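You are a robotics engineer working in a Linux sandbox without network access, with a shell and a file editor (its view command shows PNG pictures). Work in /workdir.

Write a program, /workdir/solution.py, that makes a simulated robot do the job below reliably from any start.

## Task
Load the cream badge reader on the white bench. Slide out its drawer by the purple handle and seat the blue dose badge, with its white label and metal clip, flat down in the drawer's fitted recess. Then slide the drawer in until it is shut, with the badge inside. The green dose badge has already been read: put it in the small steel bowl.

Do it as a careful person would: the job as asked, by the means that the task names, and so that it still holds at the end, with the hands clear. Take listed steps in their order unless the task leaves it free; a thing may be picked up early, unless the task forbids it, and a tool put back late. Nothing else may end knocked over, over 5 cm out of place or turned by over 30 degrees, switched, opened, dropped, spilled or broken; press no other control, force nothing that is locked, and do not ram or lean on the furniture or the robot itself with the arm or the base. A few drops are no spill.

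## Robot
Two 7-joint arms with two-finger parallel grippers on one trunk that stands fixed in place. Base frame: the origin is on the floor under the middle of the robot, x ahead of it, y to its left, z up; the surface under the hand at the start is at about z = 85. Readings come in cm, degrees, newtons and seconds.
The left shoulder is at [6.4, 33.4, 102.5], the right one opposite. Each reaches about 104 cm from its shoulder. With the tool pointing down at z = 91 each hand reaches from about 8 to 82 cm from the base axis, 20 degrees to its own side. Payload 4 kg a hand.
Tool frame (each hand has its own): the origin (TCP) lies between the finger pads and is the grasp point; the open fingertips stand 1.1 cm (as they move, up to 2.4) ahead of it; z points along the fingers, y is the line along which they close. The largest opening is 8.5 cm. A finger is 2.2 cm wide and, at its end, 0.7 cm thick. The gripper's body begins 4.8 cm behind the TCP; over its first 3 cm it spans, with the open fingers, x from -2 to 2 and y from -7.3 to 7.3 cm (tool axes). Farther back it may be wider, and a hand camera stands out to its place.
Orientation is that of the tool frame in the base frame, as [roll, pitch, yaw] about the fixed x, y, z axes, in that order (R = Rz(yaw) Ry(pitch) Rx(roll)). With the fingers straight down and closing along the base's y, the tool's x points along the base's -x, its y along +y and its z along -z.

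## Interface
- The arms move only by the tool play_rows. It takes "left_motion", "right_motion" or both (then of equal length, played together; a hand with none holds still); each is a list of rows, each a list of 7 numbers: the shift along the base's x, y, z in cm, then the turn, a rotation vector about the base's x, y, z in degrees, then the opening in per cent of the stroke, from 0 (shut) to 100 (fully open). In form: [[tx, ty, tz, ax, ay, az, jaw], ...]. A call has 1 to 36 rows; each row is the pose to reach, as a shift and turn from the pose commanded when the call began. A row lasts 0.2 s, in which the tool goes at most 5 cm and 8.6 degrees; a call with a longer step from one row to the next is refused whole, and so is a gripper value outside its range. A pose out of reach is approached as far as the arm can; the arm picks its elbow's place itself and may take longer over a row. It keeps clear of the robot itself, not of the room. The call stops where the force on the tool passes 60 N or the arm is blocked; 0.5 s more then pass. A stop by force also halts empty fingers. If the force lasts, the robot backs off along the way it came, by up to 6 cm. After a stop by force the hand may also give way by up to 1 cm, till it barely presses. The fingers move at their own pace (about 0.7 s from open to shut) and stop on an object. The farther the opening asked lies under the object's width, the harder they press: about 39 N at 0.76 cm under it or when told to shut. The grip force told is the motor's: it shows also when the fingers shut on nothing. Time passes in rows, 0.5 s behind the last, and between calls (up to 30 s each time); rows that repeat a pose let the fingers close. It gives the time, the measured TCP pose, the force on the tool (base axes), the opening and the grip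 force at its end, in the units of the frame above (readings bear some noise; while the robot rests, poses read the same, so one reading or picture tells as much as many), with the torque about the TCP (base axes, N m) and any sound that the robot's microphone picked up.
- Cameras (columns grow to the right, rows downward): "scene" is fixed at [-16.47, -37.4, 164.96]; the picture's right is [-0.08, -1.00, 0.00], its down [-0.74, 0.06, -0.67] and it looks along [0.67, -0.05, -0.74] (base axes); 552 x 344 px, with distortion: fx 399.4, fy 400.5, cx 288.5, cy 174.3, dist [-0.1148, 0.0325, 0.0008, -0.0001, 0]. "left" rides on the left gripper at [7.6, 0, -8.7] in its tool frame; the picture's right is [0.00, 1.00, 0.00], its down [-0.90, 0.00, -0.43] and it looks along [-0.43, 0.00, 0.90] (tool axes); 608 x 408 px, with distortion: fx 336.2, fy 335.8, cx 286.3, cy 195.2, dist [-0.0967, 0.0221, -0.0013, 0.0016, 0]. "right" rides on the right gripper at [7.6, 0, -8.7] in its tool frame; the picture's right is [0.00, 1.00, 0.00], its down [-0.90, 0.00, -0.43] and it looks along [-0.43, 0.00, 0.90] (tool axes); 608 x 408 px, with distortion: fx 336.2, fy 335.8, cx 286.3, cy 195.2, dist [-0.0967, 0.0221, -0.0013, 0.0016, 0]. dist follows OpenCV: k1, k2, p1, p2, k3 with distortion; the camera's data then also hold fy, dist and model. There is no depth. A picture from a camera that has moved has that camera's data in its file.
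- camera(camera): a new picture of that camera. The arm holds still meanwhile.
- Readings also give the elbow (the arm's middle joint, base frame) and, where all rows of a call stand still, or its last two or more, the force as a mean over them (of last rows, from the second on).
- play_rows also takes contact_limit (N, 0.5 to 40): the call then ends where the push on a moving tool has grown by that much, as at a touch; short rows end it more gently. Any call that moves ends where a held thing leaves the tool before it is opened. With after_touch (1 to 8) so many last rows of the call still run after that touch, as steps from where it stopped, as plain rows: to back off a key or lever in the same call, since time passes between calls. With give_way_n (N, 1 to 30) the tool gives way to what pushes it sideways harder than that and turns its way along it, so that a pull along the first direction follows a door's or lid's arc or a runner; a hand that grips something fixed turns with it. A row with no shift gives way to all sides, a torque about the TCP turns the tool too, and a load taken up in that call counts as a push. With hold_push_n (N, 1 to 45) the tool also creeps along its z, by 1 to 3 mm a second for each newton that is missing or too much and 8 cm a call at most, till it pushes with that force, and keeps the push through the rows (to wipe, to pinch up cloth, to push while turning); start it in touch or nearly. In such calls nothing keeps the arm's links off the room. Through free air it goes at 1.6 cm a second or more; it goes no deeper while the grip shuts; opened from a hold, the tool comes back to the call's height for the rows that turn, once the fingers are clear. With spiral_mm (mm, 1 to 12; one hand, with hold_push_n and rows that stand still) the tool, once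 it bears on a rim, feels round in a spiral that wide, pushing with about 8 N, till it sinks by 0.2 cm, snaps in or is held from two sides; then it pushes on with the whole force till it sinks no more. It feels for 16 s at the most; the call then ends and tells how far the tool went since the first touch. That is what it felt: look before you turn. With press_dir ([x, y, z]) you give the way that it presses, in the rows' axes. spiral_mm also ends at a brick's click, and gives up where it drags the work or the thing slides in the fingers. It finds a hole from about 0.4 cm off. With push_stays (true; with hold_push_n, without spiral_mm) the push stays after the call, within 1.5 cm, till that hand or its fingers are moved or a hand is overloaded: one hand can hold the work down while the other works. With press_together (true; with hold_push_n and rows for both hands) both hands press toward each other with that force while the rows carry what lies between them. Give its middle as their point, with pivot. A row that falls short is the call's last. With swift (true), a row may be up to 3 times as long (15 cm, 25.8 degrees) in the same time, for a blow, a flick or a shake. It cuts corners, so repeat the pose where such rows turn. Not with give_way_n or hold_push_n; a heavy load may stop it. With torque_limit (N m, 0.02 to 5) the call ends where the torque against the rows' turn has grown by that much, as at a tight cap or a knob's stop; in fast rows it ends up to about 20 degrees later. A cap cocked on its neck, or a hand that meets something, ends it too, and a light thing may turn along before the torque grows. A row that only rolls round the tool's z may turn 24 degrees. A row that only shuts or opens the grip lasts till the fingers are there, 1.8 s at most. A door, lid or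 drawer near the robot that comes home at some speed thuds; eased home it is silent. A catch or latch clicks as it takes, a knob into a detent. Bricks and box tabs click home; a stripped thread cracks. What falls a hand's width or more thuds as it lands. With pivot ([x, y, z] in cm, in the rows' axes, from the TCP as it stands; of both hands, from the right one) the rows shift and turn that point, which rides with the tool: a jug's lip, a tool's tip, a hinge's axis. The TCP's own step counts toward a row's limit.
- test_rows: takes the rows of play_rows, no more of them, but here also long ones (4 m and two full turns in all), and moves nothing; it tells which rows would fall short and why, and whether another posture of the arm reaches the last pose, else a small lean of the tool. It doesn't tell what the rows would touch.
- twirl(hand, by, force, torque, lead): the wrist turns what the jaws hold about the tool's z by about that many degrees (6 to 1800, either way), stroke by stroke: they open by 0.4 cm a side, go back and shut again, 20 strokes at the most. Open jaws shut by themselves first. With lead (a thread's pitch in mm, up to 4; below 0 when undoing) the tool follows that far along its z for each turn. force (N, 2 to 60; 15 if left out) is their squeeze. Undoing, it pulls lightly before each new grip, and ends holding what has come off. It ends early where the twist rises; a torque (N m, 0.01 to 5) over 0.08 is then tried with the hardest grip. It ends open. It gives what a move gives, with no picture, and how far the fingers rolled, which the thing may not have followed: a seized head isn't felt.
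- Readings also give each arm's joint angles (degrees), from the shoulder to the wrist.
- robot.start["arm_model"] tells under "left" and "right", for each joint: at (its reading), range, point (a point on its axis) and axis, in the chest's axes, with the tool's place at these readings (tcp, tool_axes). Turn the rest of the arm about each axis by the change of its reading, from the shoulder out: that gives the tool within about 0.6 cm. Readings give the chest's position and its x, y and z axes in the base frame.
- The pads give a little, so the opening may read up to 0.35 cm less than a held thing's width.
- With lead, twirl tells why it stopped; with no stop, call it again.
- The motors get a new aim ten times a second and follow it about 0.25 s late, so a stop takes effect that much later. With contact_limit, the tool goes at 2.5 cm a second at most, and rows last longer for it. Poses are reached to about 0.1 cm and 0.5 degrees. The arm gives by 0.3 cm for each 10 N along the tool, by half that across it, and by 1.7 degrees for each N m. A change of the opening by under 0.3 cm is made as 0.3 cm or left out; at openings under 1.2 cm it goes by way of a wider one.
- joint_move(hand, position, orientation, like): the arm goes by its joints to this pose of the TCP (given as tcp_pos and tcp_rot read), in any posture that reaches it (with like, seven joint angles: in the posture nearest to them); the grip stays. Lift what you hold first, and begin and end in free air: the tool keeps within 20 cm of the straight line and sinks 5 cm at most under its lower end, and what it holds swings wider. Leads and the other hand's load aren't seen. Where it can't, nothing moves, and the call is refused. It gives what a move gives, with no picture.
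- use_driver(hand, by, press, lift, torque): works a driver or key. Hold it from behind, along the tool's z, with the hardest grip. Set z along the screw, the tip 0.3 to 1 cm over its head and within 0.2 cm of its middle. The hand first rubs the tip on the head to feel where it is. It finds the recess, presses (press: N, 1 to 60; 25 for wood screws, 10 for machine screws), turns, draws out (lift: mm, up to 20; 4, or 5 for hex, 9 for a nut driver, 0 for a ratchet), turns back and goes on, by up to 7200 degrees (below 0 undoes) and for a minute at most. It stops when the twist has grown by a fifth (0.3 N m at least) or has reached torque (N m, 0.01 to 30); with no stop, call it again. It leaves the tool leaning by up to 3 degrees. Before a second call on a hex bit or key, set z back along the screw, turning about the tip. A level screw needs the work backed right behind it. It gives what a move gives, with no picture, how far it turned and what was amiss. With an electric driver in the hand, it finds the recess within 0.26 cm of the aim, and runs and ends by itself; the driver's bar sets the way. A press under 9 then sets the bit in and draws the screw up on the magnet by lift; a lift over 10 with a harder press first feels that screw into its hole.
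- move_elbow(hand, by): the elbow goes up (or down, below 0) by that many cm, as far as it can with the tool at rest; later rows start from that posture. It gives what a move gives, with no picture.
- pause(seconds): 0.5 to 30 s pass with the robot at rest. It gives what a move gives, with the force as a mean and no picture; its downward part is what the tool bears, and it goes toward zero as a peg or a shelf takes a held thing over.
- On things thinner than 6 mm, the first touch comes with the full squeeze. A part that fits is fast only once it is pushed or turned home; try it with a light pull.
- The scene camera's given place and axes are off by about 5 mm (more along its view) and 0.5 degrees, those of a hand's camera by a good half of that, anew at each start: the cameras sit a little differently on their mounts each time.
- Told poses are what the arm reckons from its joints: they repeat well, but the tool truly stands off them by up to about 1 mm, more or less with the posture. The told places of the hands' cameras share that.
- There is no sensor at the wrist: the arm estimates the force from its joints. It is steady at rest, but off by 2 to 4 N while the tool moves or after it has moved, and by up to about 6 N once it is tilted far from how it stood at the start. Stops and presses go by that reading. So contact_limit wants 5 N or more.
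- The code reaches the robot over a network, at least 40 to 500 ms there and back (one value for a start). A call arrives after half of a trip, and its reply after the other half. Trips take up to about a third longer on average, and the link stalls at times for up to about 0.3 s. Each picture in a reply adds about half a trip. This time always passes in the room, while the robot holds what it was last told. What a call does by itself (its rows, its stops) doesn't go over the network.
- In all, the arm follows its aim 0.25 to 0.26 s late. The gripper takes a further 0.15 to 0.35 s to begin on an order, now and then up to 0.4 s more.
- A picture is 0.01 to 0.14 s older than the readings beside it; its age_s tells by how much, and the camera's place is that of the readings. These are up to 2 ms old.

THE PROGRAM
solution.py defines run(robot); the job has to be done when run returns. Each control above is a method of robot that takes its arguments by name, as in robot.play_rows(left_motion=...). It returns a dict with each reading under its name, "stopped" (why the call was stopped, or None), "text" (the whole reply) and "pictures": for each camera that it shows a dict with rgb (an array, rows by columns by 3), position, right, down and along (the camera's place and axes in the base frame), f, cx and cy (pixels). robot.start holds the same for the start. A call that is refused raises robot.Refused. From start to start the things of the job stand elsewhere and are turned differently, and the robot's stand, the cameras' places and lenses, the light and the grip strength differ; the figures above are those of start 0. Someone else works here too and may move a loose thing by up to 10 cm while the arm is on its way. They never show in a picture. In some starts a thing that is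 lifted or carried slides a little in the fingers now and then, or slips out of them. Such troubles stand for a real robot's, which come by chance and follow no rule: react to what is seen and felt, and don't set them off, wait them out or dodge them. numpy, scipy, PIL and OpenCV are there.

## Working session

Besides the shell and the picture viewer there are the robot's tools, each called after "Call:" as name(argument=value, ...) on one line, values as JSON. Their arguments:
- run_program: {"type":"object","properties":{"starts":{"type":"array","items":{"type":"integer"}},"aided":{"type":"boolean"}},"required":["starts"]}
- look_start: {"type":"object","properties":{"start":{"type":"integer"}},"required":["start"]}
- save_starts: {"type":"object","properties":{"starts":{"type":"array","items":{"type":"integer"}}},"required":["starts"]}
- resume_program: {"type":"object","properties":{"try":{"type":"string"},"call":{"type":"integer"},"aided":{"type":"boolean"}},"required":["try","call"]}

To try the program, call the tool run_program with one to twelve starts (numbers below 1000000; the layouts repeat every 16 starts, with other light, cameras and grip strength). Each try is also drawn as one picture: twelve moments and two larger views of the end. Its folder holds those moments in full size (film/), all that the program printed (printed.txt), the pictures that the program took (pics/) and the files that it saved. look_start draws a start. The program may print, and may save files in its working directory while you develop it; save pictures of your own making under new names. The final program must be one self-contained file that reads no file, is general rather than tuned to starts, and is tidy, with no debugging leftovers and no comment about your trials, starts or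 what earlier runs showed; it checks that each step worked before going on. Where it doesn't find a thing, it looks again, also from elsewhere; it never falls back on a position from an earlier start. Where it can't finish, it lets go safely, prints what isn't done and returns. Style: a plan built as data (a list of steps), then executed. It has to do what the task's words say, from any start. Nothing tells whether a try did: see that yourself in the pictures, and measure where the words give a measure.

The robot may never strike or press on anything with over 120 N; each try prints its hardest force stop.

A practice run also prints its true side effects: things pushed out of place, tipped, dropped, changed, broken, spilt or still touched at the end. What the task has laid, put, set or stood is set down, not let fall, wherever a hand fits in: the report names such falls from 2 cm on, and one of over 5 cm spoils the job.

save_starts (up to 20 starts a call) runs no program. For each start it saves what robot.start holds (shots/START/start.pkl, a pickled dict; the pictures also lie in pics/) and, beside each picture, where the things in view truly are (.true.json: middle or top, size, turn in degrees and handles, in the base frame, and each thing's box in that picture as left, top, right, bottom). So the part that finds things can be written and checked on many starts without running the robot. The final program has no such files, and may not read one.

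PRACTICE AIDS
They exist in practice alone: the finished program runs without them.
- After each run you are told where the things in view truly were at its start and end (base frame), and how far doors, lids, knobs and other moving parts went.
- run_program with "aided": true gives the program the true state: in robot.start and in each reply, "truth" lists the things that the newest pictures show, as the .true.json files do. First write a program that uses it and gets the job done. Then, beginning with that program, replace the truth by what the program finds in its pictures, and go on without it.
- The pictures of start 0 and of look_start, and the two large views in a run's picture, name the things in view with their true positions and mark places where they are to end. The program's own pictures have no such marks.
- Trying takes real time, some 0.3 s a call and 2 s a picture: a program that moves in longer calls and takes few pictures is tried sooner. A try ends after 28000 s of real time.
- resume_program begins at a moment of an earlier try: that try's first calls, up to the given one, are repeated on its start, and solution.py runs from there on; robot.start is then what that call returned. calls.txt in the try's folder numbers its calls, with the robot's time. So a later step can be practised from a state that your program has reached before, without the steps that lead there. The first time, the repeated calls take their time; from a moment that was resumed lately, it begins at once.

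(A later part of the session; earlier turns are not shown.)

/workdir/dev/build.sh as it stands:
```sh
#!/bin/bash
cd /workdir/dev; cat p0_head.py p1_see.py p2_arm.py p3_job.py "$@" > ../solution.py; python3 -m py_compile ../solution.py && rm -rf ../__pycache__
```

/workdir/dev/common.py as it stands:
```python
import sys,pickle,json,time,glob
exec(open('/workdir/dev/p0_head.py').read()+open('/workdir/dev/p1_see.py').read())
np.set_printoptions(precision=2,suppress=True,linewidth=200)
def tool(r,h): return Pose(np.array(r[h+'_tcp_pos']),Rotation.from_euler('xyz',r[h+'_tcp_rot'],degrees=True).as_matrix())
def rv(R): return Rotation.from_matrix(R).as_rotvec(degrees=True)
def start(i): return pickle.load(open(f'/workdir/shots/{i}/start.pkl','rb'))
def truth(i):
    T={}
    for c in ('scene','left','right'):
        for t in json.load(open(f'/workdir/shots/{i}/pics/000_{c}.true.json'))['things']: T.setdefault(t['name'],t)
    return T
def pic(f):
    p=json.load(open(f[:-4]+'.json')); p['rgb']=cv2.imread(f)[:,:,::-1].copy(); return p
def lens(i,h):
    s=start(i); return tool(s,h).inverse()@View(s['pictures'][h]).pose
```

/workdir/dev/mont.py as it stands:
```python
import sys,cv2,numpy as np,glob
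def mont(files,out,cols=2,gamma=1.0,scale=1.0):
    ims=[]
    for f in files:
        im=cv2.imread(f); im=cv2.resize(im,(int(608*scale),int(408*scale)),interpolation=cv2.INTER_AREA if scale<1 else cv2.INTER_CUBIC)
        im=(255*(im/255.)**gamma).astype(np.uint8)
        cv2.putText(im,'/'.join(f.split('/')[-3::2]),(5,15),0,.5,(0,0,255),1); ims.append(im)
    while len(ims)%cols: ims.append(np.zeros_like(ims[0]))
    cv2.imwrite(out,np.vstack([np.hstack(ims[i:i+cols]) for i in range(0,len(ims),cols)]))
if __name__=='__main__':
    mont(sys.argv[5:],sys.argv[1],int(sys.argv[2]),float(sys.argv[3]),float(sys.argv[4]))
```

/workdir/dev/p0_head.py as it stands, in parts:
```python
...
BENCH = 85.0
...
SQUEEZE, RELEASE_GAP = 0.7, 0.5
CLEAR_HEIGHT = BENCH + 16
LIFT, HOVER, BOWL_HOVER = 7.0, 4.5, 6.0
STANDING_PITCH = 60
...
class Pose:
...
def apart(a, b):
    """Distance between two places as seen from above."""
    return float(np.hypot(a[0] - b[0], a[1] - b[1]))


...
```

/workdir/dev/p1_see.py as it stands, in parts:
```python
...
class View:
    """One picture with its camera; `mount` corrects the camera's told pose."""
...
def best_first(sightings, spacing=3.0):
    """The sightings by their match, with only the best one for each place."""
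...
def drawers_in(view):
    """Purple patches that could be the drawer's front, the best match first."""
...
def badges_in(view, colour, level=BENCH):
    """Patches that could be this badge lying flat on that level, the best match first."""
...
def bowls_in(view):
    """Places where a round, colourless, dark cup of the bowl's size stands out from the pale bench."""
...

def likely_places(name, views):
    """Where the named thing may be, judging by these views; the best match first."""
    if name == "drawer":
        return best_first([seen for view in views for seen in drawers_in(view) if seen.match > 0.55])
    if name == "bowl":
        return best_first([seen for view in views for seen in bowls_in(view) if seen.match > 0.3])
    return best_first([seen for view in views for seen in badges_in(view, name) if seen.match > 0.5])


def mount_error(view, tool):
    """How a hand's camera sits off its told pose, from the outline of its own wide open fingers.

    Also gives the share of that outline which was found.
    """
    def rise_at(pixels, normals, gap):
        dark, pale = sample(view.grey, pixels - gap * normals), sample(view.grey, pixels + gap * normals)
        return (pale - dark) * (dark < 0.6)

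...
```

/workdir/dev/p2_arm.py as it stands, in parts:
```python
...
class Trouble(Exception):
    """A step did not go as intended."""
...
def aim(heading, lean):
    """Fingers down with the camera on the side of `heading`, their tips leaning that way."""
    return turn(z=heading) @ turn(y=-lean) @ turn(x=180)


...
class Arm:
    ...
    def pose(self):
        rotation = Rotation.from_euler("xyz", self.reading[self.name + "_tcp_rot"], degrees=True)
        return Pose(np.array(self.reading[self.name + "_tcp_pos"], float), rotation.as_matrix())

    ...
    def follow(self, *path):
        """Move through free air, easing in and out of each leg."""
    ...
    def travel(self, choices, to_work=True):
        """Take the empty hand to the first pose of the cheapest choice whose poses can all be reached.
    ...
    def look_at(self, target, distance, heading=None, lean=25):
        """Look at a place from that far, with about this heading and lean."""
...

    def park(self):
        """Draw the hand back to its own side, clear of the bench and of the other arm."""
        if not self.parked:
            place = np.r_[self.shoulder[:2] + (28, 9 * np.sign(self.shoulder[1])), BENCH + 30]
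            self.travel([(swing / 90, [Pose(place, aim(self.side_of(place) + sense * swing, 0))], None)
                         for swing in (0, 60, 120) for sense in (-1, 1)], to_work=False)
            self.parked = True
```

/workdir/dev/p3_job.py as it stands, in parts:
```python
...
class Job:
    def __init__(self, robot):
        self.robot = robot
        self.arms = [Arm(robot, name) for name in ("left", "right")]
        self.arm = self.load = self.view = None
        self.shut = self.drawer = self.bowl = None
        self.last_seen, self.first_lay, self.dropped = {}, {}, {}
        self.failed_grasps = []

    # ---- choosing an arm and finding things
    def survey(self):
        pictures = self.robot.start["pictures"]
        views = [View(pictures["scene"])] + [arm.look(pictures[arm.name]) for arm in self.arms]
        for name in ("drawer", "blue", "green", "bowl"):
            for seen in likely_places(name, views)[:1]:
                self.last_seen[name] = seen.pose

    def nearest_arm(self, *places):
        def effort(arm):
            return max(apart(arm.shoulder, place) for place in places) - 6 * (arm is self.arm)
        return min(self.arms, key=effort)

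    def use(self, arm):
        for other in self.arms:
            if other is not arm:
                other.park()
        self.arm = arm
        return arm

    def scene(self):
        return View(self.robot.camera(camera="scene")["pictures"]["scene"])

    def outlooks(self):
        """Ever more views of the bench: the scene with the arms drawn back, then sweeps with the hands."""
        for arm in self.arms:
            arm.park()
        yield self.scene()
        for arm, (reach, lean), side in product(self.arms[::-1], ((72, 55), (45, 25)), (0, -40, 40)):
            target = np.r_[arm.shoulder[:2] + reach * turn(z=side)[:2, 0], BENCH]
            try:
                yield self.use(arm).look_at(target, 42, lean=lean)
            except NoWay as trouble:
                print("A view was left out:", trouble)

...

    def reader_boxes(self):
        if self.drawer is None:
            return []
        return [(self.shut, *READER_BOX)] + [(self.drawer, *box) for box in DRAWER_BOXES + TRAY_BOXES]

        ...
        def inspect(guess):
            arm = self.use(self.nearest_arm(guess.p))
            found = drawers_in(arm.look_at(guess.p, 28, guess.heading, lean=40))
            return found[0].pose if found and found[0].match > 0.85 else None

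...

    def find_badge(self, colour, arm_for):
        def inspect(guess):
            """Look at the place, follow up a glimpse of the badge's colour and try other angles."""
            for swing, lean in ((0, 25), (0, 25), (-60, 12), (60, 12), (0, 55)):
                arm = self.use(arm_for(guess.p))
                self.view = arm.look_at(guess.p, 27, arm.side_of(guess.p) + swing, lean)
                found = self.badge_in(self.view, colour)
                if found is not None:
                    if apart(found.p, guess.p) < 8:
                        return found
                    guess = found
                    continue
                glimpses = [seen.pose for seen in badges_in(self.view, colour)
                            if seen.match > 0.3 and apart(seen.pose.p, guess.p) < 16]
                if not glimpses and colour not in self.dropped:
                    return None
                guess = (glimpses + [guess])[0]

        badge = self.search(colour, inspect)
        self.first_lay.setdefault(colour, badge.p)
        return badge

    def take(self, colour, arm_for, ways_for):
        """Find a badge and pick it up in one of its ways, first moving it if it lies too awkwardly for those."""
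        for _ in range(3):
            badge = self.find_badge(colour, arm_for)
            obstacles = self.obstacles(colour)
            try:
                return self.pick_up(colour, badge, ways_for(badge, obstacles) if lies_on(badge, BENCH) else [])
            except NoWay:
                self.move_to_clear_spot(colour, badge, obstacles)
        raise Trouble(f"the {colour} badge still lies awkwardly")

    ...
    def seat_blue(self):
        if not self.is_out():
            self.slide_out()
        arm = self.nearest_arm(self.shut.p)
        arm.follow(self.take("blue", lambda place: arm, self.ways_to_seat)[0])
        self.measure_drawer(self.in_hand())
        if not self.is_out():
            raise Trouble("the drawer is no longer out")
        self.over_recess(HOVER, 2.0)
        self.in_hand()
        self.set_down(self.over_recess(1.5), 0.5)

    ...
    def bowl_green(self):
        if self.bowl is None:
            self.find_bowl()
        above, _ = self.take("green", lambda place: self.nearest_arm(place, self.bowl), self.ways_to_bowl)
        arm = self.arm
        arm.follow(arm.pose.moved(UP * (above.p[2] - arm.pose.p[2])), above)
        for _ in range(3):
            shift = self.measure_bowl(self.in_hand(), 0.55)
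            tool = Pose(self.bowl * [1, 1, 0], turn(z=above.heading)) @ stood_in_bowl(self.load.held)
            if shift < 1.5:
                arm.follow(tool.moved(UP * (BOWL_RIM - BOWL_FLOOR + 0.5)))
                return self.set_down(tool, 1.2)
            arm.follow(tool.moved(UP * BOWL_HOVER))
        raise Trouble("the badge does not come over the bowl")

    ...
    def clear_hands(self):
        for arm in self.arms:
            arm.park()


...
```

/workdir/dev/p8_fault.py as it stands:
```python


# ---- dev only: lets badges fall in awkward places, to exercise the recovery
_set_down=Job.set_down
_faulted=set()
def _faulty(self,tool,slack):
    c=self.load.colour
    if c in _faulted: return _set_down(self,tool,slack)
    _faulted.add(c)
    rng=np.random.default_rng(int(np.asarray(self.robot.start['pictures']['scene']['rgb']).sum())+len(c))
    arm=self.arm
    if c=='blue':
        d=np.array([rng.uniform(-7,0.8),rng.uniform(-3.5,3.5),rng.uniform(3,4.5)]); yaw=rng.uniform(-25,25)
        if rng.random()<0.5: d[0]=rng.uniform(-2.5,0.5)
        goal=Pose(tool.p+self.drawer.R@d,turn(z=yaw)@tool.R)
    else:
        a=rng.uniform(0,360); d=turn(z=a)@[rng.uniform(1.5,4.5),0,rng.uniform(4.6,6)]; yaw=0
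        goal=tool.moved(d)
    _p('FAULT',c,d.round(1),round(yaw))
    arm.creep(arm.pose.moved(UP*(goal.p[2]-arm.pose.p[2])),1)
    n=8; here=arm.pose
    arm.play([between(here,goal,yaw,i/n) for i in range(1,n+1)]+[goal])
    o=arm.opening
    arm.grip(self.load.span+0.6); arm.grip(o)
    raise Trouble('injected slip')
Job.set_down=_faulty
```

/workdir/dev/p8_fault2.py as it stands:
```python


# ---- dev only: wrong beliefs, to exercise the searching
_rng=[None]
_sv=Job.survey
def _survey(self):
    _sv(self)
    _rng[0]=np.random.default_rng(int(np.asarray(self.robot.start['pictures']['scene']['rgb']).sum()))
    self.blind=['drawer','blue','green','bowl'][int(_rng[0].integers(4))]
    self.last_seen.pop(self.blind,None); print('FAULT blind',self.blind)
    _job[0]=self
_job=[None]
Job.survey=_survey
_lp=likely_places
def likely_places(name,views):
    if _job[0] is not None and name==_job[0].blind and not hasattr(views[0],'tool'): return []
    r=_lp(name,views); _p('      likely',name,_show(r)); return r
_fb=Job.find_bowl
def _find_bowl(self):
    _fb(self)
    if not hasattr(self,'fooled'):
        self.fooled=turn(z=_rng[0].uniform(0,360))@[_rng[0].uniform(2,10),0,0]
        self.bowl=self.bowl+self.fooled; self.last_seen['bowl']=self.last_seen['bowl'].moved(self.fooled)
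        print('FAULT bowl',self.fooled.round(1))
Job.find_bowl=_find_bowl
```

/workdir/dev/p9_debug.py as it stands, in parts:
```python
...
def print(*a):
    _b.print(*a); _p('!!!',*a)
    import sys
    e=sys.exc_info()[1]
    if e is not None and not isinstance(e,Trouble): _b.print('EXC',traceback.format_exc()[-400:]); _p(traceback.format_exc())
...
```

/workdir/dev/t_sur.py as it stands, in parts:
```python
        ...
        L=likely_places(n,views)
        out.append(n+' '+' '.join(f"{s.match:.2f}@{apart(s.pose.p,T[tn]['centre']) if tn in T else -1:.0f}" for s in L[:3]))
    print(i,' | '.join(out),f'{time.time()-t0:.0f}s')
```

```bash
cd /workdir/dev && grep -B2 -m2 "blocked\|passed its" ../runs/013_start37/log.txt | grep -v "^!!!" | sed -e 's/, /,/g; s/  */ /g' | cut -c1-200; grep -m2 "passed its" ../runs/013_start37/log.txt | head -1| sed -e 's/, /,/g; s/  */ /g' | cut -c1-170; grep "rim ->" ../runs/013*/log.txt | cut -c9-; python3 mont.py /tmp/m.png 2 0.8 1 ../shots/53/pics/000_scene.png ../shots/48/pics/000_scene.png ../shots/50/pics/000_scene.png ../shots/46/pics/000_scene.png
```

```text
 mount_error -> [Pose([-0.16 -0.06 0.69],[ 0.2 0.2 -0.1]),0.65625]
 likely bowl []
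77 r outlooks/look_at t 143.9 [36.96,-45.53,115.56] [178.7,-24.7,-23.4] F [-2.0,-0.9,1.8] w 8.51 0.0 q [31,-20,31,104,22,71,-26] elbow [-6.0,-41.12,142.01] stopped in row 9 (right hand): the arm was b
111 r outlooks/look_at t 194.8 [35.5,-49.23,115.49] [173.5,-26.1,-34.7] F [-1.7,-1.2,0.9] w 8.51 0.0 q [40,-20,34,105,34,77,-45] elbow [-4.69,-42.91,142.01] stopped in ro
013_start31/log.txt:      rim -> Pose([54.47 -4.18 89.4 ],[0. 0. 0.]) m=0.49
013_start31/log.txt:      rim -> Pose([54.01 -4.01 89.4 ],[0. 0. 0.]) m=0.95
013_start31/log.txt:      rim -> Pose([53.82 -3.86 89.4 ],[0. 0. 0.]) m=1.00
013_start32/log.txt:      rim -> Pose([ 27.42 -57.49  89.4 ],[0. 0. 0.]) m=0.69
013_start32/log.txt:      rim -> Pose([ 27.29 -57.42  89.4 ],[0. 0. 0.]) m=0.96
013_start32/log.txt:      rim -> Pose([ 27.18 -57.24  89.4 ],[0. 0. 0.]) m=1.00
013_start33/log.txt:      rim -> Pose([ 52.99 -38.41  89.4 ],[0. 0. 0.]) m=0.56
013_start33/log.txt:      rim -> Pose([ 52.87 -38.34  89.4 ],[0. 0. 0.]) m=0.90
013_start33/log.txt:      rim -> Pose([ 52.9  -38.42  89.4 ],[0. 0. 0.]) m=1.00
```

View /tmp/m.png

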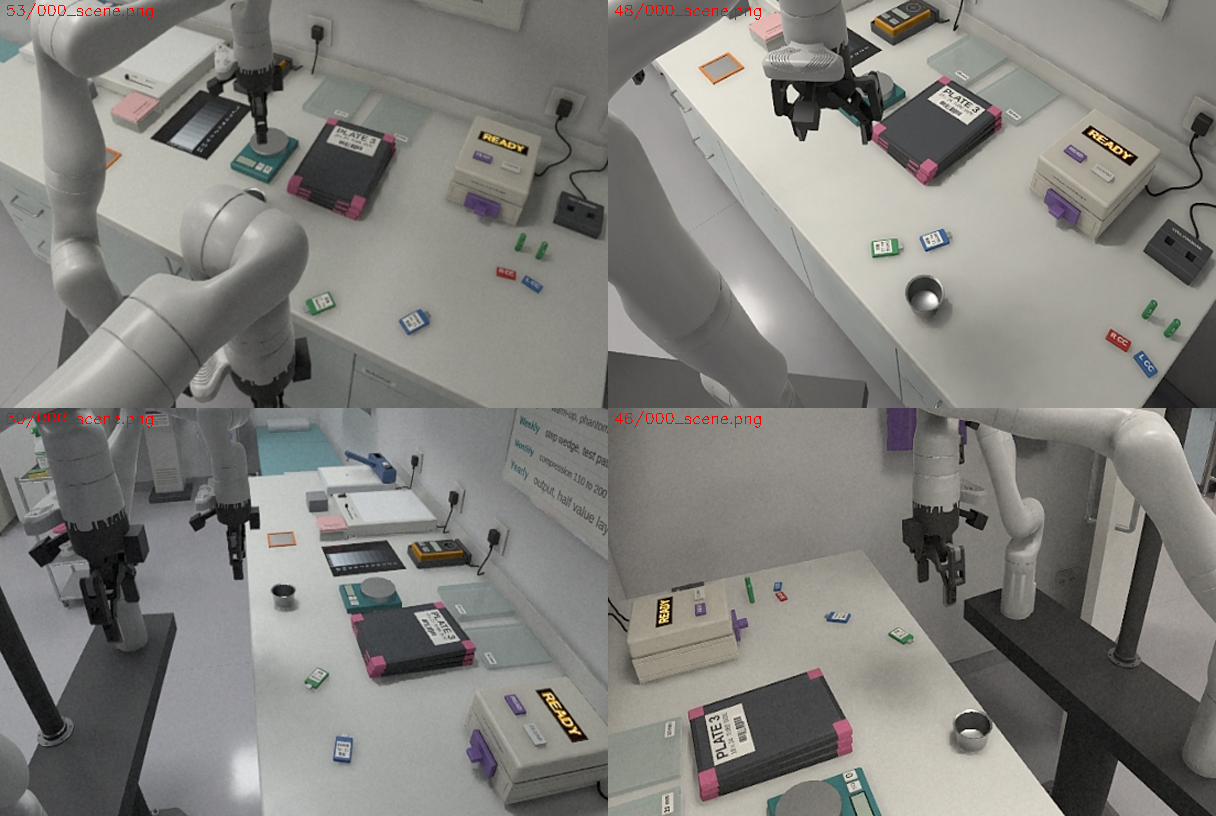

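View /workdir/runs/013_start37/film.png

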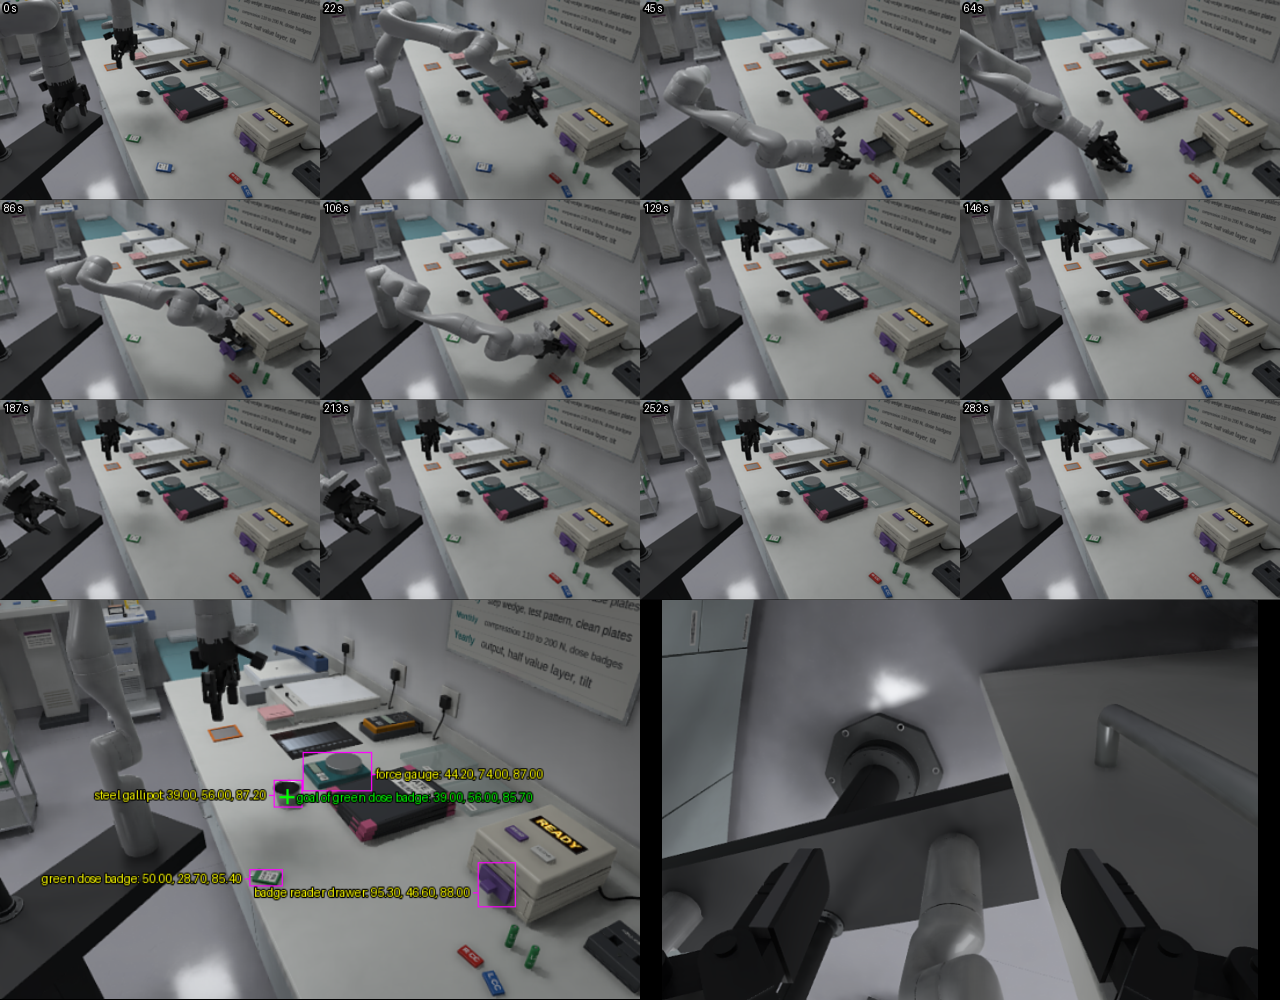

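```bash
cd /workdir/dev && python3 - <<'EOF'
s=open('p1_see.py').read()
old=s[s.index("def likely_places("):s.index("def mount_error(")]
s=s.replace(old,'''def likely_places(name, views, known=()):
    """Where the named thing may be, the best match first; a poor match counts only near a known place."""
    if name == "drawer":
        good, poor, found = 0.8, 0.55, [seen for view in views for seen in drawers_in(view)]
    elif name == "bowl":
        good, poor, found = 0.45, 0.25, [seen for view in views for seen in bowls_in(view)]
    else:
        good, poor, found = 0.8, 0.5, [seen for view in views for seen in badges_in(view, name)]
    return [seen.pose for seen in best_first(found)
            if seen.match > (poor if any(apart(seen.pose.p, place) < 25 for place in known) else good)]


''')
open('p1_see.py','w').write(s)

s=open('p2_arm.py').read()
old=s[s.index("    def park(self):"):]
s=s.replace(old,'''    def park(self):
        """Draw the hand back in front of its shoulder, clear of the bench and of the other arm."""
        if not self.parked:
            place = np.r_[self.shoulder[:2] + (29, 0), BENCH + 30]
            self.travel([(abs(heading) / 90, [Pose(place, aim(heading, 0))], None) for heading in (0, -60, 60, -120, 120)],
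                        to_work=False)
            self.parked = True
''')
open('p2_arm.py','w').write(s)

s=open('p3_job.py').read()
s=s.replace('''            for seen in likely_places(name, views)[:1]:
                self.last_seen[name] = seen.pose
''','''            for place in likely_places(name, views)[:1]:
                self.last_seen[name] = place
''')
old=s[s.index("    def scene(self):"):s.index("    def reader_boxes(self):")]
s=s.replace(old,'''    def outlooks(self, known):
        """Ever more views: the scene with the arms drawn back, then wide ones of the known places and ahead."""
        self.clear_hands()
        yield View(self.robot.camera(camera="scene")["pictures"]["scene"])
        for place in known + [np.array([60.0, y, BENCH]) for y in (0, -30, 30)]:
            try:
                yield self.use(self.nearest_arm(place)).look_at(place, 48, lean=50)
            except NoWay as trouble:
                print("A view was left out:", trouble)

    def search(self, name, inspect):
        """Inspect likely places closely until the thing is confirmed, beginning where it was last seen."""
        def places():
            if name in self.last_seen:
                yield self.last_seen[name]
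            known = [pose.p for pose in self.last_seen.values()]
            for view in self.outlooks(known):
                yield from likely_places(name, [view], known)[:3]

        tried = []
        for place in places() if self.vain_searches.count(name) < 2 else ():
            if all(apart(place.p, other.p) > 4 for other in tried):
                tried.append(place)
                try:
                    found = inspect(place)
                except NoWay:
                    continue
                if found is not None:
                    self.last_seen[name] = found
                    return found
        self.vain_searches.append(name)
        raise Trouble(f"not found: {name}")

''')
s=s.replace("        self.failed_grasps = []\n","        self.failed_grasps, self.vain_searches = [], []\n")
open('p3_job.py','w').write(s)
s=open('p8_fault2.py').read()
s=s.replace("def likely_places(name,views):","def likely_places(name,views,known=()):").replace("_lp(name,views)","_lp(name,views,known)")
open('p8_fault2.py','w').write(s)
s=open('t_sur.py').read()
s=s.replace('f"{s.match:.2f}@{apart(s.pose.p,','f"@{apart(s.p,')
open('t_sur.py','w').write(s)
EOF
./build.sh p9_debug.py p8_fault2.py; python3 t_sur.py $(seq 0 15) $(seq 40 59) | grep -v "drawer @[3-7] | blue @[012] | green @[012] | bowl @[0-3] .s"; python3 - <<'EOF'
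from common import *
for i in range(16):
    s=start(i); print(i,*[(np.round(s[h+'_tcp_pos']).astype(int).tolist(),round(s[h+'_tcp_rot'][2])) for h in('left','right')],end=' |' if i%2==0 else '\n')
EOF
```

```text
3 drawer @6 | blue @1 @72 | green @0 | bowl @1 2s
5 drawer @5 | blue @0 @29 | green @0 | bowl @0 2s
0 ([46, -5, 117], 180) ([40, -48, 112], 180) |1 ([54, -1, 109], 180) ([34, -42, 118], -180)
2 ([44, 14, 109], -180) ([39, -25, 115], -180) |3 ([37, -6, 113], -180) ([33, -49, 119], 180)
4 ([37, 7, 118], -180) ([38, -26, 116], 180) |5 ([38, 39, 117], 180) ([37, 6, 115], -180)
6 ([45, 8, 109], 180) ([43, -46, 111], -180) |7 ([54, 7, 109], 180) ([45, -30, 111], -180)
8 ([54, 6, 111], -180) ([43, -33, 111], 180) |9 ([37, 7, 114], -180) ([39, -25, 113], -180)
10 ([46, 5, 116], 180) ([38, -26, 115], 180) |11 ([45, 8, 109], -180) ([45, -36, 111], -180)
12 ([54, -2, 109], -180) ([42, -40, 114], 180) |13 ([54, -1, 109], -180) ([35, -42, 120], 180)
14 ([46, 0, 114], -180) ([37, -39, 114], -180) |15 ([46, 5, 116], 180) ([43, -33, 113], 180)
```

Call:
run_program(starts=[37,53,35,36,38], aided=true)

```text
start 37: the program ran to its end; ended at 184 s after 101 calls; force stops 0; side effects: none; picture: runs/014_start37/film.png
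truly, at the start (base frame, cm): badge reader drawer middle [95.3, 46.6, 88.0], slid to 0.0 (shut 0.0, open 10.0); blue dose badge middle [69.2, 21.2, 85.4], turned -74.0 degrees; green dose badge middle [50.0, 28.7, 85.4], turned 102.0 degrees; steel gallipot middle [39.0, 56.0, 87.2], turned -176.0 degrees; gauge zero key middle [44.1, 66.7, 87.4], slid to -0.0 (shut 0.0, open 0.3); gauge power key middle [42.3, 68.2, 87.4], slid to -0.0 (shut 0.0, open 0.3); third plate cassette middle [63.9, 65.0, 88.7], turned -34.0 degrees; force gauge middle [44.2, 74.0, 87.0], turned -38.0 degrees; second plate cassette middle [63.9, 65.0, 87.2], turned -36.0 degrees; first plate cassette middle [63.9, 65.0, 85.7], turned -38.0 degrees
truly, at the end (base frame, cm): badge reader drawer middle [95.3, 46.6, 88.0], slid to 0.0 (shut 0.0, open 10.0); green dose badge middle [38.2, 55.9, 88.1], turned 93.0 degrees; steel gallipot middle [39.0, 55.9, 87.2], turned -176.0 degrees; gauge zero key middle [44.1, 66.7, 87.4], slid to -0.0 (shut 0.0, open 0.3)
truly, parts that move: badge reader drawer slides from 0 (shut) to 100 (open) mm: 0 at the start, 0 to 97.7 on the way, 0 at the end; gauge zero key slides from 0 (shut) to 3 (open) mm: -0 at the start, -0 to -0 on the way, -0 at the end; gauge power key slides from 0 (shut) to 3 (open) mm: -0 at the start, -0 to -0 on the way, -0 at the end; badge read key slides from 0 (shut) to 3 (open) mm: -0 at the start, -0 to -0 on the way, -0 at the end; badge clear key slides from 0 (shut) to 3 (open) mm: -0 at the start, -0 to -0 on the way, -0 at the end; badge drawer slides from 0 (shut) to 540 (open) mm: 0 at the start, 0 to 0 on the way, 0 at the end
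FAULT blind bowl
FAULT bowl [-0.9 -2.4  0. ]
All done.

start 53: the program ran to its end; ended at 344 s after 157 calls; force stops 0; side effects: none; picture: runs/014_start53/film.png
truly, at the start (base frame, cm): badge reader drawer middle [95.3, 46.6, 88.0], slid to 0.0 (shut 0.0, open 10.0); blue dose badge middle [69.2, 21.2, 85.4], turned -74.0 degrees; green dose badge middle [50.0, 28.7, 85.4], turned 102.0 degrees; steel gallipot middle [39.0, 56.0, 87.2], turned -176.0 degrees; gauge zero key middle [44.1, 66.7, 87.4], slid to -0.0 (shut 0.0, open 0.3); gauge power key middle [42.3, 68.2, 87.4], slid to -0.0 (shut 0.0, open 0.3); force gauge middle [44.2, 74.0, 87.0], turned -38.0 degrees; third plate cassette middle [63.9, 65.0, 88.7], turned -34.0 degrees; second plate cassette middle [63.9, 65.0, 87.2], turned -36.0 degrees; first plate cassette middle [63.9, 65.0, 85.7], turned -38.0 degrees; reference wedge film middle [27.7, 91.8, 85.0], turned -36.0 degrees
truly, at the end (base frame, cm): badge reader drawer middle [95.3, 46.6, 88.0], slid to 0.0 (shut 0.0, open 10.0); green dose badge middle [38.3, 56.1, 88.1], turned 95.0 degrees; steel gallipot middle [39.1, 56.1, 87.2], turned -175.0 degrees; gauge zero key middle [44.1, 66.7, 87.4], slid to -0.0 (shut 0.0, open 0.3)
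truly, parts that move: badge reader drawer slides from 0 (shut) to 100 (open) mm: 0 at the start, 0 to 98.2 on the way, 0 at the end; gauge zero key slides from 0 (shut) to 3 (open) mm: -0 at the start, -0 to -0 on the way, -0 at the end; gauge power key slides from 0 (shut) to 3 (open) mm: -0 at the start, -0 to -0 on the way, -0 at the end; badge read key slides from 0 (shut) to 3 (open) mm: -0 at the start, -0 to -0 on the way, -0 at the end; badge clear key slides from 0 (shut) to 3 (open) mm: -0 at the start, -0 to -0 on the way, -0 at the end; badge drawer slides from 0 (shut) to 540 (open) mm: 0 at the start, 0 to 0 on the way, 0 at the end
FAULT blind blue
FAULT bowl [-8.2 -5.3  0. ]
put the green badge in the bowl: the green badge is not as it was seen before
put the green badge in the bowl: the bowl is no longer where it was
All done.

start 35: the program ran to its end; ended at 253 s after 125 calls; force stops 0; side effects: none; picture: runs/014_start35/film.png
truly, at the start (base frame, cm): badge reader drawer middle [41.6, -91.9, 88.0], slid to 0.0 (shut 0.0, open 10.0); blue dose badge middle [29.1, -67.9, 85.4], turned 2.0 degrees; green dose badge middle [35.5, -46.6, 85.4], turned 126.0 degrees; steel gallipot middle [49.3, -33.7, 87.2], turned 61.0 degrees; third plate cassette middle [64.8, -63.8, 88.7], turned -134.0 degrees; second plate cassette middle [64.8, -63.8, 87.2], turned -136.0 degrees; gauge zero key middle [69.6, -44.5, 87.4], slid to -0.0 (shut 0.0, open 0.3); first plate cassette middle [64.8, -63.8, 85.7], turned -138.0 degrees; gauge power key middle [71.3, -42.9, 87.4], slid to -0.0 (shut 0.0, open 0.3); thin aluminium filter middle [91.6, -1.3, 85.3], turned -48.0 degrees
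truly, at the end (base frame, cm): badge reader drawer middle [41.6, -91.9, 88.0], slid to 0.0 (shut 0.0, open 10.0); green dose badge middle [48.8, -33.9, 88.2], turned 116.0 degrees; steel gallipot middle [49.5, -33.5, 87.2], turned 61.0 degrees
truly, parts that move: badge reader drawer slides from 0 (shut) to 100 (open) mm: 0 at the start, 0 to 98.9 on the way, 0 at the end; gauge zero key slides from 0 (shut) to 3 (open) mm: -0 at the start, -0 to -0 on the way, -0 at the end; gauge power key slides from 0 (shut) to 3 (open) mm: -0 at the start, -0 to -0 on the way, -0 at the end; badge read key slides from 0 (shut) to 3 (open) mm: -0 at the start, -0 to -0 on the way, -0 at the end; badge clear key slides from 0 (shut) to 3 (open) mm: -0 at the start, -0 to -0 on the way, -0 at the end
FAULT blind green
FAULT bowl [3.5 2.7 0. ]
put the green badge in the bowl: the bowl is no longer where it was
All done.

start 36: the program ran to its end; ended at 197 s after 101 calls; force stops 0; side effects: none; picture: runs/014_start36/film.png
truly, at the start (base frame, cm): badge reader drawer middle [92.0, -36.0, 88.0], slid to 0.0 (shut 0.0, open 10.0); blue dose badge middle [64.2, -19.0, 85.4], turned -8.0 degrees; green dose badge middle [58.8, -10.0, 85.4], turned 132.0 degrees; steel gallipot middle [58.9, 20.9, 87.2], turned -39.0 degrees
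truly, at the end (base frame, cm): badge reader drawer middle [92.0, -36.0, 88.0], slid to 0.0 (shut 0.0, open 10.0); green dose badge middle [58.6, 21.8, 88.1], turned 12.0 degrees; steel gallipot middle [59.0, 20.9, 87.2], turned -39.0 degrees
truly, parts that move: badge reader drawer slides from 0 (shut) to 100 (open) mm: 0 at the start, 0 to 98.4 on the way, 0 at the end; badge read key slides from 0 (shut) to 3 (open) mm: -0 at the start, -0 to -0 on the way, -0 at the end; badge clear key slides from 0 (shut) to 3 (open) mm: -0 at the start, -0 to -0 on the way, -0 at the end; badge drawer slides from 0 (shut) to 540 (open) mm: 0 at the start, 0 to 0 on the way, 0 at the end; gauge zero key slides from 0 (shut) to 3 (open) mm: -0 at the start, -0 to -0 on the way, -0 at the end; gauge power key slides from 0 (shut) to 3 (open) mm: -0 at the start, -0 to -0 on the way, -0 at the end
FAULT blind green
FAULT bowl [-3.5 -1.   0. ]
All done.

start 38: the program ran to its end; ended at 227 s after 128 calls; force stops 0; side effects: none; picture: runs/014_start38/film.png
truly, at the start (base frame, cm): badge reader drawer middle [93.5, -36.8, 88.0], slid to 0.0 (shut 0.0, open 10.0); blue dose badge middle [59.9, -26.0, 85.4], turned -99.0 degrees; badge reader bay top [96.2, -37.0, 87.5], turned -93.0 degrees; green dose badge middle [57.5, -19.0, 85.4], turned 103.0 degrees; steel gallipot middle [57.3, 8.1, 87.2], turned 171.0 degrees; gauge zero key middle [80.5, 16.6, 87.4], slid to -0.0 (shut 0.0, open 0.3); right top view marker middle [72.0, -56.6, 85.3], turned -83.0 degrees; gauge power key middle [80.7, 18.9, 87.4], slid to -0.0 (shut 0.0, open 0.3)
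truly, at the end (base frame, cm): badge reader drawer middle [93.5, -36.8, 88.0], slid to 0.0 (shut 0.0, open 10.0); blue dose badge middle [96.1, -36.9, 87.9], turned -93.0 degrees; green dose badge middle [57.4, 8.5, 88.1], turned 2.0 degrees; steel gallipot middle [57.5, 7.7, 87.2], turned 175.0 degrees
truly, parts that move: badge reader drawer slides from 0 (shut) to 100 (open) mm: 0 at the start, 0 to 97.9 on the way, 0 at the end; gauge zero key slides from 0 (shut) to 3 (open) mm: -0 at the start, -0 to -0 on the way, -0 at the end; gauge power key slides from 0 (shut) to 3 (open) mm: -0 at the start, -0 to -0 on the way, -0 at the end; badge clear key slides from 0 (shut) to 3 (open) mm: -0 at the start, -0 to -0 on the way, -0 at the end; badge read key slides from 0 (shut) to 3 (open) mm: -0 at the start, -0 to -0 on the way, -0 at the end
FAULT blind bowl
FAULT bowl [ 7.4 -5.4  0. ]
put the green badge in the bowl: the fingers missed the green badge
put the green badge in the bowl: stopped in row 5 (right hand): the held thing left the tool; the commanded pose is now the measured one
All done.
```

```bash
cd /workdir/dev && python3 - <<'EOF'
s=open('p2_arm.py').read()
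old=s[s.index("    def park(self):"):]
s=s.replace(old,'''    def park(self, y):
        """Draw the hand back and up, clear of the bench."""
        place = np.array([self.shoulder[0] + 29, y, BENCH + 30])
        self.travel([(abs(heading) / 90, [Pose(place, aim(heading, 0))], None) for heading in (0, -60, 60, -120, 120)],
                    to_work=False)
        self.parked = True

    def make_room(self, places):
        """Park aside from the places where the other arm will work, no further out than need be."""
        sense = np.sign(self.shoulder[1])
        now = sense * self.pose.p[1]
        aside = min(max(now, *(sense * place[1] + ELBOW_ROOM for place in places)), abs(self.shoulder[1]))
        if not self.parked or aside > now + 4:
            self.park(sense * aside)
''')
open('p2_arm.py','w').write(s)
s=open('p0_head.py').read()
s=s.replace("CLEAR_HEIGHT = BENCH + 16\n","CLEAR_HEIGHT, ELBOW_ROOM = BENCH + 16, 42.0\n")
open('p0_head.py','w').write(s)

s=open('p3_job.py').read()
old=s[s.index("    def nearest_arm(self"):s.index("    def outlooks(")]
s=s.replace(old,'''    def arm_for(self, *places):
        """Take the arm that is nearest to these places into use; the other makes room."""
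        def effort(arm):
            return max(apart(arm.shoulder, place) for place in places) - 6 * (arm is self.arm)

        arm, other = sorted(self.arms, key=effort)
        other.make_room([arm.shoulder, *places])
        self.arm = arm
        return arm

''')
import re
s=re.sub(r"self\.use\(self\.nearest_arm\(((?:[^()]|\([^()]*\))*)\)\)",r"self.arm_for(\1)",s)
s=s.replace("def find_badge(self, colour, arm_for):","def find_badge(self, colour, goal):").replace("arm = self.use(arm_for(guess.p))","arm = self.arm_for(guess.p, goal)")
s=s.replace("def take(self, colour, arm_for, ways_for):","def take(self, colour, goal, ways_for):").replace("self.find_badge(colour, arm_for)","self.find_badge(colour, goal)")
s=s.replace('''        arm = self.nearest_arm(self.shut.p)
        arm.follow(self.take("blue", lambda place: arm, self.ways_to_seat)[0])
''','''        in_front, *_ = self.take("blue", self.shut.p, self.ways_to_seat)
        self.arm.follow(in_front)
''')
s=s.replace('self.take("green", lambda place: self.nearest_arm(place, self.bowl), self.ways_to_bowl)','self.take("green", self.bowl, self.ways_to_bowl)')
s=s.replace('''        for arm in self.arms:
            arm.park()
''','''        for arm in self.arms:
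            if not arm.parked:
                arm.park(arm.shoulder[1])
''')
open('p3_job.py','w').write(s)
s=open('p8_fault.py').read()
s=s.replace("d=np.array([rng.uniform(-7,0.8),rng.uniform(-3.5,3.5),rng.uniform(3,4.5)]); yaw=rng.uniform(-25,25)\n        if rng.random()<0.5: d[0]=rng.uniform(-2.5,0.5)","d=np.array([rng.uniform(-11,-3),rng.uniform(-1.8,1.8),4.5]); yaw=rng.uniform(-8,8)")
open('p8_fault.py','w').write(s)
EOF
grep -n "nearest_arm\|self.use\|\.park(" p3_job.py; ./build.sh p9_debug.py p8_fault.py; grep -h "left the tool" ../runs/0*/log.txt | grep -v '!!!' | awk '{print $3}' | sort | uniq -c; grep -B1 -h "row 19" ../runs/009_start20/log.txt | cut -c1-90
```

```text
544:                arm.park(arm.shoulder[1])
      1 _run_module_as_main/seat_blue
      1 attempt/seat_blue
      1 put_back/creep
      2 seat_blue/over_recess
      4 take/pick_up
32 r take/pick_up t 66.9 [64.16, -19.93, 94.74] [179.9, -30.0, 81.3] F [0.4, -0.7, -0.6] w
33 r attempt/seat_blue t 71.1 [69.64, -34.16, 94.69] [-179.9, -30.1, -0.4] F [-0.3, -1.9, 
!!! seat the blue badge: stopped in row 19 (right hand): the held thing left the tool; the
```

Call:
run_program(starts=[39,40,41,45,48,49], aided=true)

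```text
start 39: the program ran to its end; ended at 260 s after 141 calls; force stops 0; side effects: none; picture: runs/015_start39/film.png
truly, at the start (base frame, cm): badge reader drawer middle [95.3, -33.8, 88.0], slid to 0.0 (shut 0.0, open 10.0); blue dose badge middle [65.9, -15.3, 85.4], turned -19.0 degrees; green dose badge middle [58.0, -10.0, 85.4], turned -108.0 degrees; steel gallipot middle [51.9, 26.4, 87.2], turned -85.0 degrees
truly, at the end (base frame, cm): badge reader drawer middle [95.3, -33.8, 88.0], slid to 0.0 (shut 0.0, open 10.0); green dose badge middle [51.8, 26.3, 87.8], turned -94.0 degrees; steel gallipot middle [52.1, 26.2, 87.2], turned -87.0 degrees
truly, parts that move: badge reader drawer slides from 0 (shut) to 100 (open) mm: 0 at the start, 0 to 98.5 on the way, 0 at the end; badge read key slides from 0 (shut) to 3 (open) mm: -0 at the start, -0 to -0 on the way, -0 at the end; badge clear key slides from 0 (shut) to 3 (open) mm: -0 at the start, -0 to -0 on the way, -0 at the end; badge drawer slides from 0 (shut) to 540 (open) mm: 0 at the start, 0 to 0 on the way, 0 at the end; gauge zero key slides from 0 (shut) to 3 (open) mm: -0 at the start, -0 to -0 on the way, -0 at the end; gauge power key slides from 0 (shut) to 3 (open) mm: -0 at the start, -0 to -0 on the way, -0 at the end
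seat the blue badge: injected slip
put the green badge in the bowl: injected slip
All done.

start 40: the program ran to its end; ended at 303 s after 181 calls; force stops 0; side effects: none; picture: runs/015_start40/film.png
truly, at the start (base frame, cm): badge reader drawer middle [92.3, -25.0, 88.0], slid to 0.0 (shut 0.0, open 10.0); blue dose badge middle [66.1, -22.2, 85.4], turned -84.0 degrees; badge reader bay top [94.9, -24.8, 87.5], turned -86.0 degrees; green dose badge middle [52.0, -13.2, 85.4], turned -119.0 degrees; steel gallipot middle [55.0, 20.0, 87.2], turned 50.0 degrees; gauge zero key middle [72.2, 26.2, 87.4], slid to -0.0 (shut 0.0, open 0.3)
truly, at the end (base frame, cm): badge reader drawer middle [92.3, -25.0, 88.0], slid to 0.0 (shut 0.0, open 10.0); green dose badge middle [45.0, 22.7, 85.4], turned -85.0 degrees; steel gallipot middle [55.0, 20.0, 87.2], turned 50.0 degrees
truly, parts that move: badge reader drawer slides from 0 (shut) to 100 (open) mm: 0 at the start, 0 to 97.8 on the way, 0 at the end; gauge zero key slides from 0 (shut) to 3 (open) mm: -0 at the start, -0 to -0 on the way, -0 at the end; badge read key slides from 0 (shut) to 3 (open) mm: -0 at the start, -0 to -0 on the way, -0 at the end; badge clear key slides from 0 (shut) to 3 (open) mm: -0 at the start, -0 to -0 on the way, -0 at the end; badge drawer slides from 0 (shut) to 540 (open) mm: 0 at the start, 0 to 0 on the way, 0 at the end; gauge power key slides from 0 (shut) to 3 (open) mm: -0 at the start, -0 to -0 on the way, -0 at the end
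seat the blue badge: injected slip
put the green badge in the bowl: injected slip
put the green badge in the bowl: the left arm has no way there
put the green badge in the bowl: the left arm has no way there
put the green badge in the bowl: the left arm has no way there
put the green badge in the bowl: the left arm has no way there
put the green badge in the bowl: the left arm has no way there
put the green badge in the bowl: the left arm has no way there
put the green badge in the bowl: the left arm has no way there
Not done: put the green badge in the bowl

start 41: the program ran to its end; ended at 272 s after 151 calls; force stops 0; side effects: none; picture: runs/015_start41/film.png
truly, at the start (base frame, cm): badge reader drawer middle [91.7, -25.9, 88.0], slid to 0.0 (shut 0.0, open 10.0); blue dose badge middle [62.1, -21.5, 85.4], turned 151.0 degrees; badge reader bay top [94.3, -25.7, 87.5], turned -85.0 degrees; green dose badge middle [47.3, -15.4, 85.4], turned -66.0 degrees; steel gallipot middle [47.8, 19.1, 87.2], turned 17.0 degrees; gauge zero key middle [71.0, 25.1, 87.4], slid to -0.0 (shut 0.0, open 0.3); gauge power key middle [70.8, 27.4, 87.4], slid to -0.0 (shut 0.0, open 0.3)
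truly, at the end (base frame, cm): badge reader drawer middle [91.7, -25.9, 88.0], slid to 0.0 (shut 0.0, open 10.0); green dose badge middle [47.6, 19.1, 87.8], turned -115.0 degrees; steel gallipot middle [47.9, 19.0, 87.2], turned 17.0 degrees
truly, parts that move: badge reader drawer slides from 0 (shut) to 100 (open) mm: 0 at the start, 0 to 97.4 on the way, 0 at the end; gauge zero key slides from 0 (shut) to 3 (open) mm: -0 at the start, -0 to -0 on the way, -0 at the end; gauge power key slides from 0 (shut) to 3 (open) mm: -0 at the start, -0 to -0 on the way, -0 at the end; badge read key slides from 0 (shut) to 3 (open) mm: -0 at the start, -0 to -0 on the way, -0 at the end; badge clear key slides from 0 (shut) to 3 (open) mm: -0 at the start, -0 to -0 on the way, -0 at the end; badge drawer slides from 0 (shut) to 540 (open) mm: 0 at the start, 0 to 0 on the way, 0 at the end
seat the blue badge: injected slip
put the green badge in the bowl: injected slip
All done.

start 45: the program ran to its end; ended at 427 s after 191 calls; force stops 0; side effects: none; picture: runs/015_start45/film.png
truly, at the start (base frame, cm): badge reader drawer middle [39.8, -87.4, 88.0], slid to 0.0 (shut 0.0, open 10.0); blue dose badge middle [23.5, -66.7, 85.4], turned -123.0 degrees; badge reader bay top [41.7, -89.2, 87.5], turned -133.0 degrees; green dose badge middle [31.3, -51.5, 85.4], turned -39.0 degrees; steel gallipot middle [44.8, -34.2, 87.2], turned 21.0 degrees; thin aluminium filter middle [82.3, 6.9, 85.3], turned -43.0 degrees; gauge power key middle [65.4, -36.2, 87.4], slid to -0.0 (shut 0.0, open 0.3); gauge zero key middle [63.8, -37.9, 87.4], slid to -0.0 (shut 0.0, open 0.3); third plate cassette middle [60.6, -57.6, 88.7], turned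 -129.0 degrees
truly, at the end (base frame, cm): badge reader drawer middle [39.8, -87.4, 88.0], slid to 0.0 (shut 0.0, open 10.0); green dose badge middle [44.8, -34.8, 88.2], turned 179.0 degrees; steel gallipot middle [44.8, -33.9, 87.2], turned 21.0 degrees; gauge zero key middle [63.8, -37.9, 87.4], slid to -0.0 (shut 0.0, open 0.3); gauge power key middle [65.4, -36.2, 87.4], slid to -0.0 (shut 0.0, open 0.3); third plate cassette middle [60.6, -57.6, 88.7], turned -129.0 degrees; second plate cassette middle [60.6, -57.6, 87.2], turned -131.0 degrees
truly, parts that move: badge reader drawer slides from 0 (shut) to 100 (open) mm: 0 at the start, 0 to 98.1 on the way, 0 at the end; gauge power key slides from 0 (shut) to 3 (open) mm: -0 at the start, -0 to -0 on the way, -0 at the end; gauge zero key slides from 0 (shut) to 3 (open) mm: -0 at the start, -0 to -0 on the way, -0 at the end; badge read key slides from 0 (shut) to 3 (open) mm: -0 at the start, -0 to -0 on the way, -0 at the end; badge clear key slides from 0 (shut) to 3 (open) mm: -0 at the start, -0 to -0 on the way, -0 at the end; film cupboard door turns from 0 (shut) to 100 (open) degrees: 0 at the start, 0 to 0 on the way, 0 at the end
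seat the blue badge: the blue badge is not as it was seen before
seat the blue badge: injected slip
put the green badge in the bowl: stopped in row 5 (right hand): the held thing left the tool; the commanded pose is now the measured one
put the green badge in the bowl: injected slip
All done.

start 48: the program ran to its end; ended at 508 s after 289 calls; force stops 0; side effects: badge b on the floor; picture: runs/015_start48/film.png
truly, at the start (base frame, cm): badge reader drawer middle [51.2, -86.6, 88.0], slid to 0.0 (shut 0.0, open 10.0); blue dose badge middle [41.4, -58.5, 85.4], turned -154.0 degrees; badge reader bay top [53.1, -88.4, 87.5], turned -132.0 degrees; green dose badge middle [38.6, -48.5, 85.4], turned -167.0 degrees; steel gallipot middle [27.3, -57.2, 87.2], turned 27.0 degrees
truly, at the end (base frame, cm): badge reader drawer middle [51.2, -86.6, 88.0], slid to 0.0 (shut 0.0, open 10.0); steel gallipot middle [27.3, -57.4, 87.2], turned 27.0 degrees
truly, parts that move: badge reader drawer slides from 0 (shut) to 100 (open) mm: 0 at the start, 0 to 98.8 on the way, 0 at the end; badge read key slides from 0 (shut) to 3 (open) mm: -0 at the start, -0 to -0 on the way, -0 at the end; badge clear key slides from 0 (shut) to 3 (open) mm: -0 at the start, -0 to -0 on the way, -0 at the end; badge drawer slides from 0 (shut) to 540 (open) mm: 0 at the start, 0 to 0 on the way, 0 at the end; gauge zero key slides from 0 (shut) to 3 (open) mm: -0 at the start, -0 to -0 on the way, -0 at the end; gauge power key slides from 0 (shut) to 3 (open) mm: -0 at the start, -0 to -0 on the way, -0 at the end
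seat the blue badge: the right arm fell short
seat the blue badge: injected slip
put the green badge in the bowl: the fingers missed the green badge
put the green badge in the bowl: injected slip
put the green badge in the bowl: not found: green
put the green badge in the bowl: not found: green
put the green badge in the bowl: not found: green
put the green badge in the bowl: not found: green
put the green badge in the bowl: not found: green
put the green badge in the bowl: not found: green
Not done: put the green badge in the bowl

start 49: the program ran to its end; ended at 313 s after 158 calls; force stops 0; side effects: none; picture: runs/015_start49/film.png
truly, at the start (base frame, cm): badge reader drawer middle [39.9, -90.1, 88.0], slid to 0.0 (shut 0.0, open 10.0); blue dose badge middle [22.6, -60.9, 85.4], turned -67.0 degrees; green dose badge middle [19.3, -51.4, 85.4], turned -68.0 degrees; steel gallipot middle [53.0, -38.2, 87.2], turned 120.0 degrees; third plate cassette middle [63.6, -62.5, 88.7], turned -135.0 degrees; second plate cassette middle [63.6, -62.5, 87.2], turned -137.0 degrees; first plate cassette middle [63.6, -62.5, 85.7], turned -139.0 degrees; gauge zero key middle [68.8, -43.3, 87.4], slid to -0.0 (shut 0.0, open 0.3)
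truly, at the end (base frame, cm): badge reader drawer middle [39.9, -90.1, 88.0], slid to 0.01 (shut 0.0, open 10.0); green dose badge middle [52.6, -38.8, 88.2], turned 146.0 degrees; steel gallipot middle [53.2, -38.1, 87.2], turned 118.0 degrees; gauge zero key middle [68.8, -43.3, 87.4], slid to -0.0 (shut 0.0, open 0.3)
truly, parts that move: badge reader drawer slides from 0 (shut) to 100 (open) mm: 0 at the start, 0 to 98.2 on the way, 0.1 at the end; gauge zero key slides from 0 (shut) to 3 (open) mm: -0 at the start, -0 to -0 on the way, -0 at the end; badge read key slides from 0 (shut) to 3 (open) mm: -0 at the start, -0 to -0 on the way, -0 at the end; badge clear key slides from 0 (shut) to 3 (open) mm: -0 at the start, -0 to -0 on the way, -0 at the end; badge drawer slides from 0 (shut) to 540 (open) mm: 0 at the start, 0 to 0 on the way, 0 at the end; gauge power key slides from 0 (shut) to 3 (open) mm: -0 at the start, -0 to -0 on the way, -0 at the end; film cupboard door turns from 0 (shut) to 100 (open) degrees: 0 at the start, 0 to 0 on the way, 0 at the end
seat the blue badge: injected slip
put the green badge in the bowl: injected slip
put the green badge in the bowl: stopped in row 6 (right hand): the held thing left the tool; the commanded pose is now the measured one
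All done.
```

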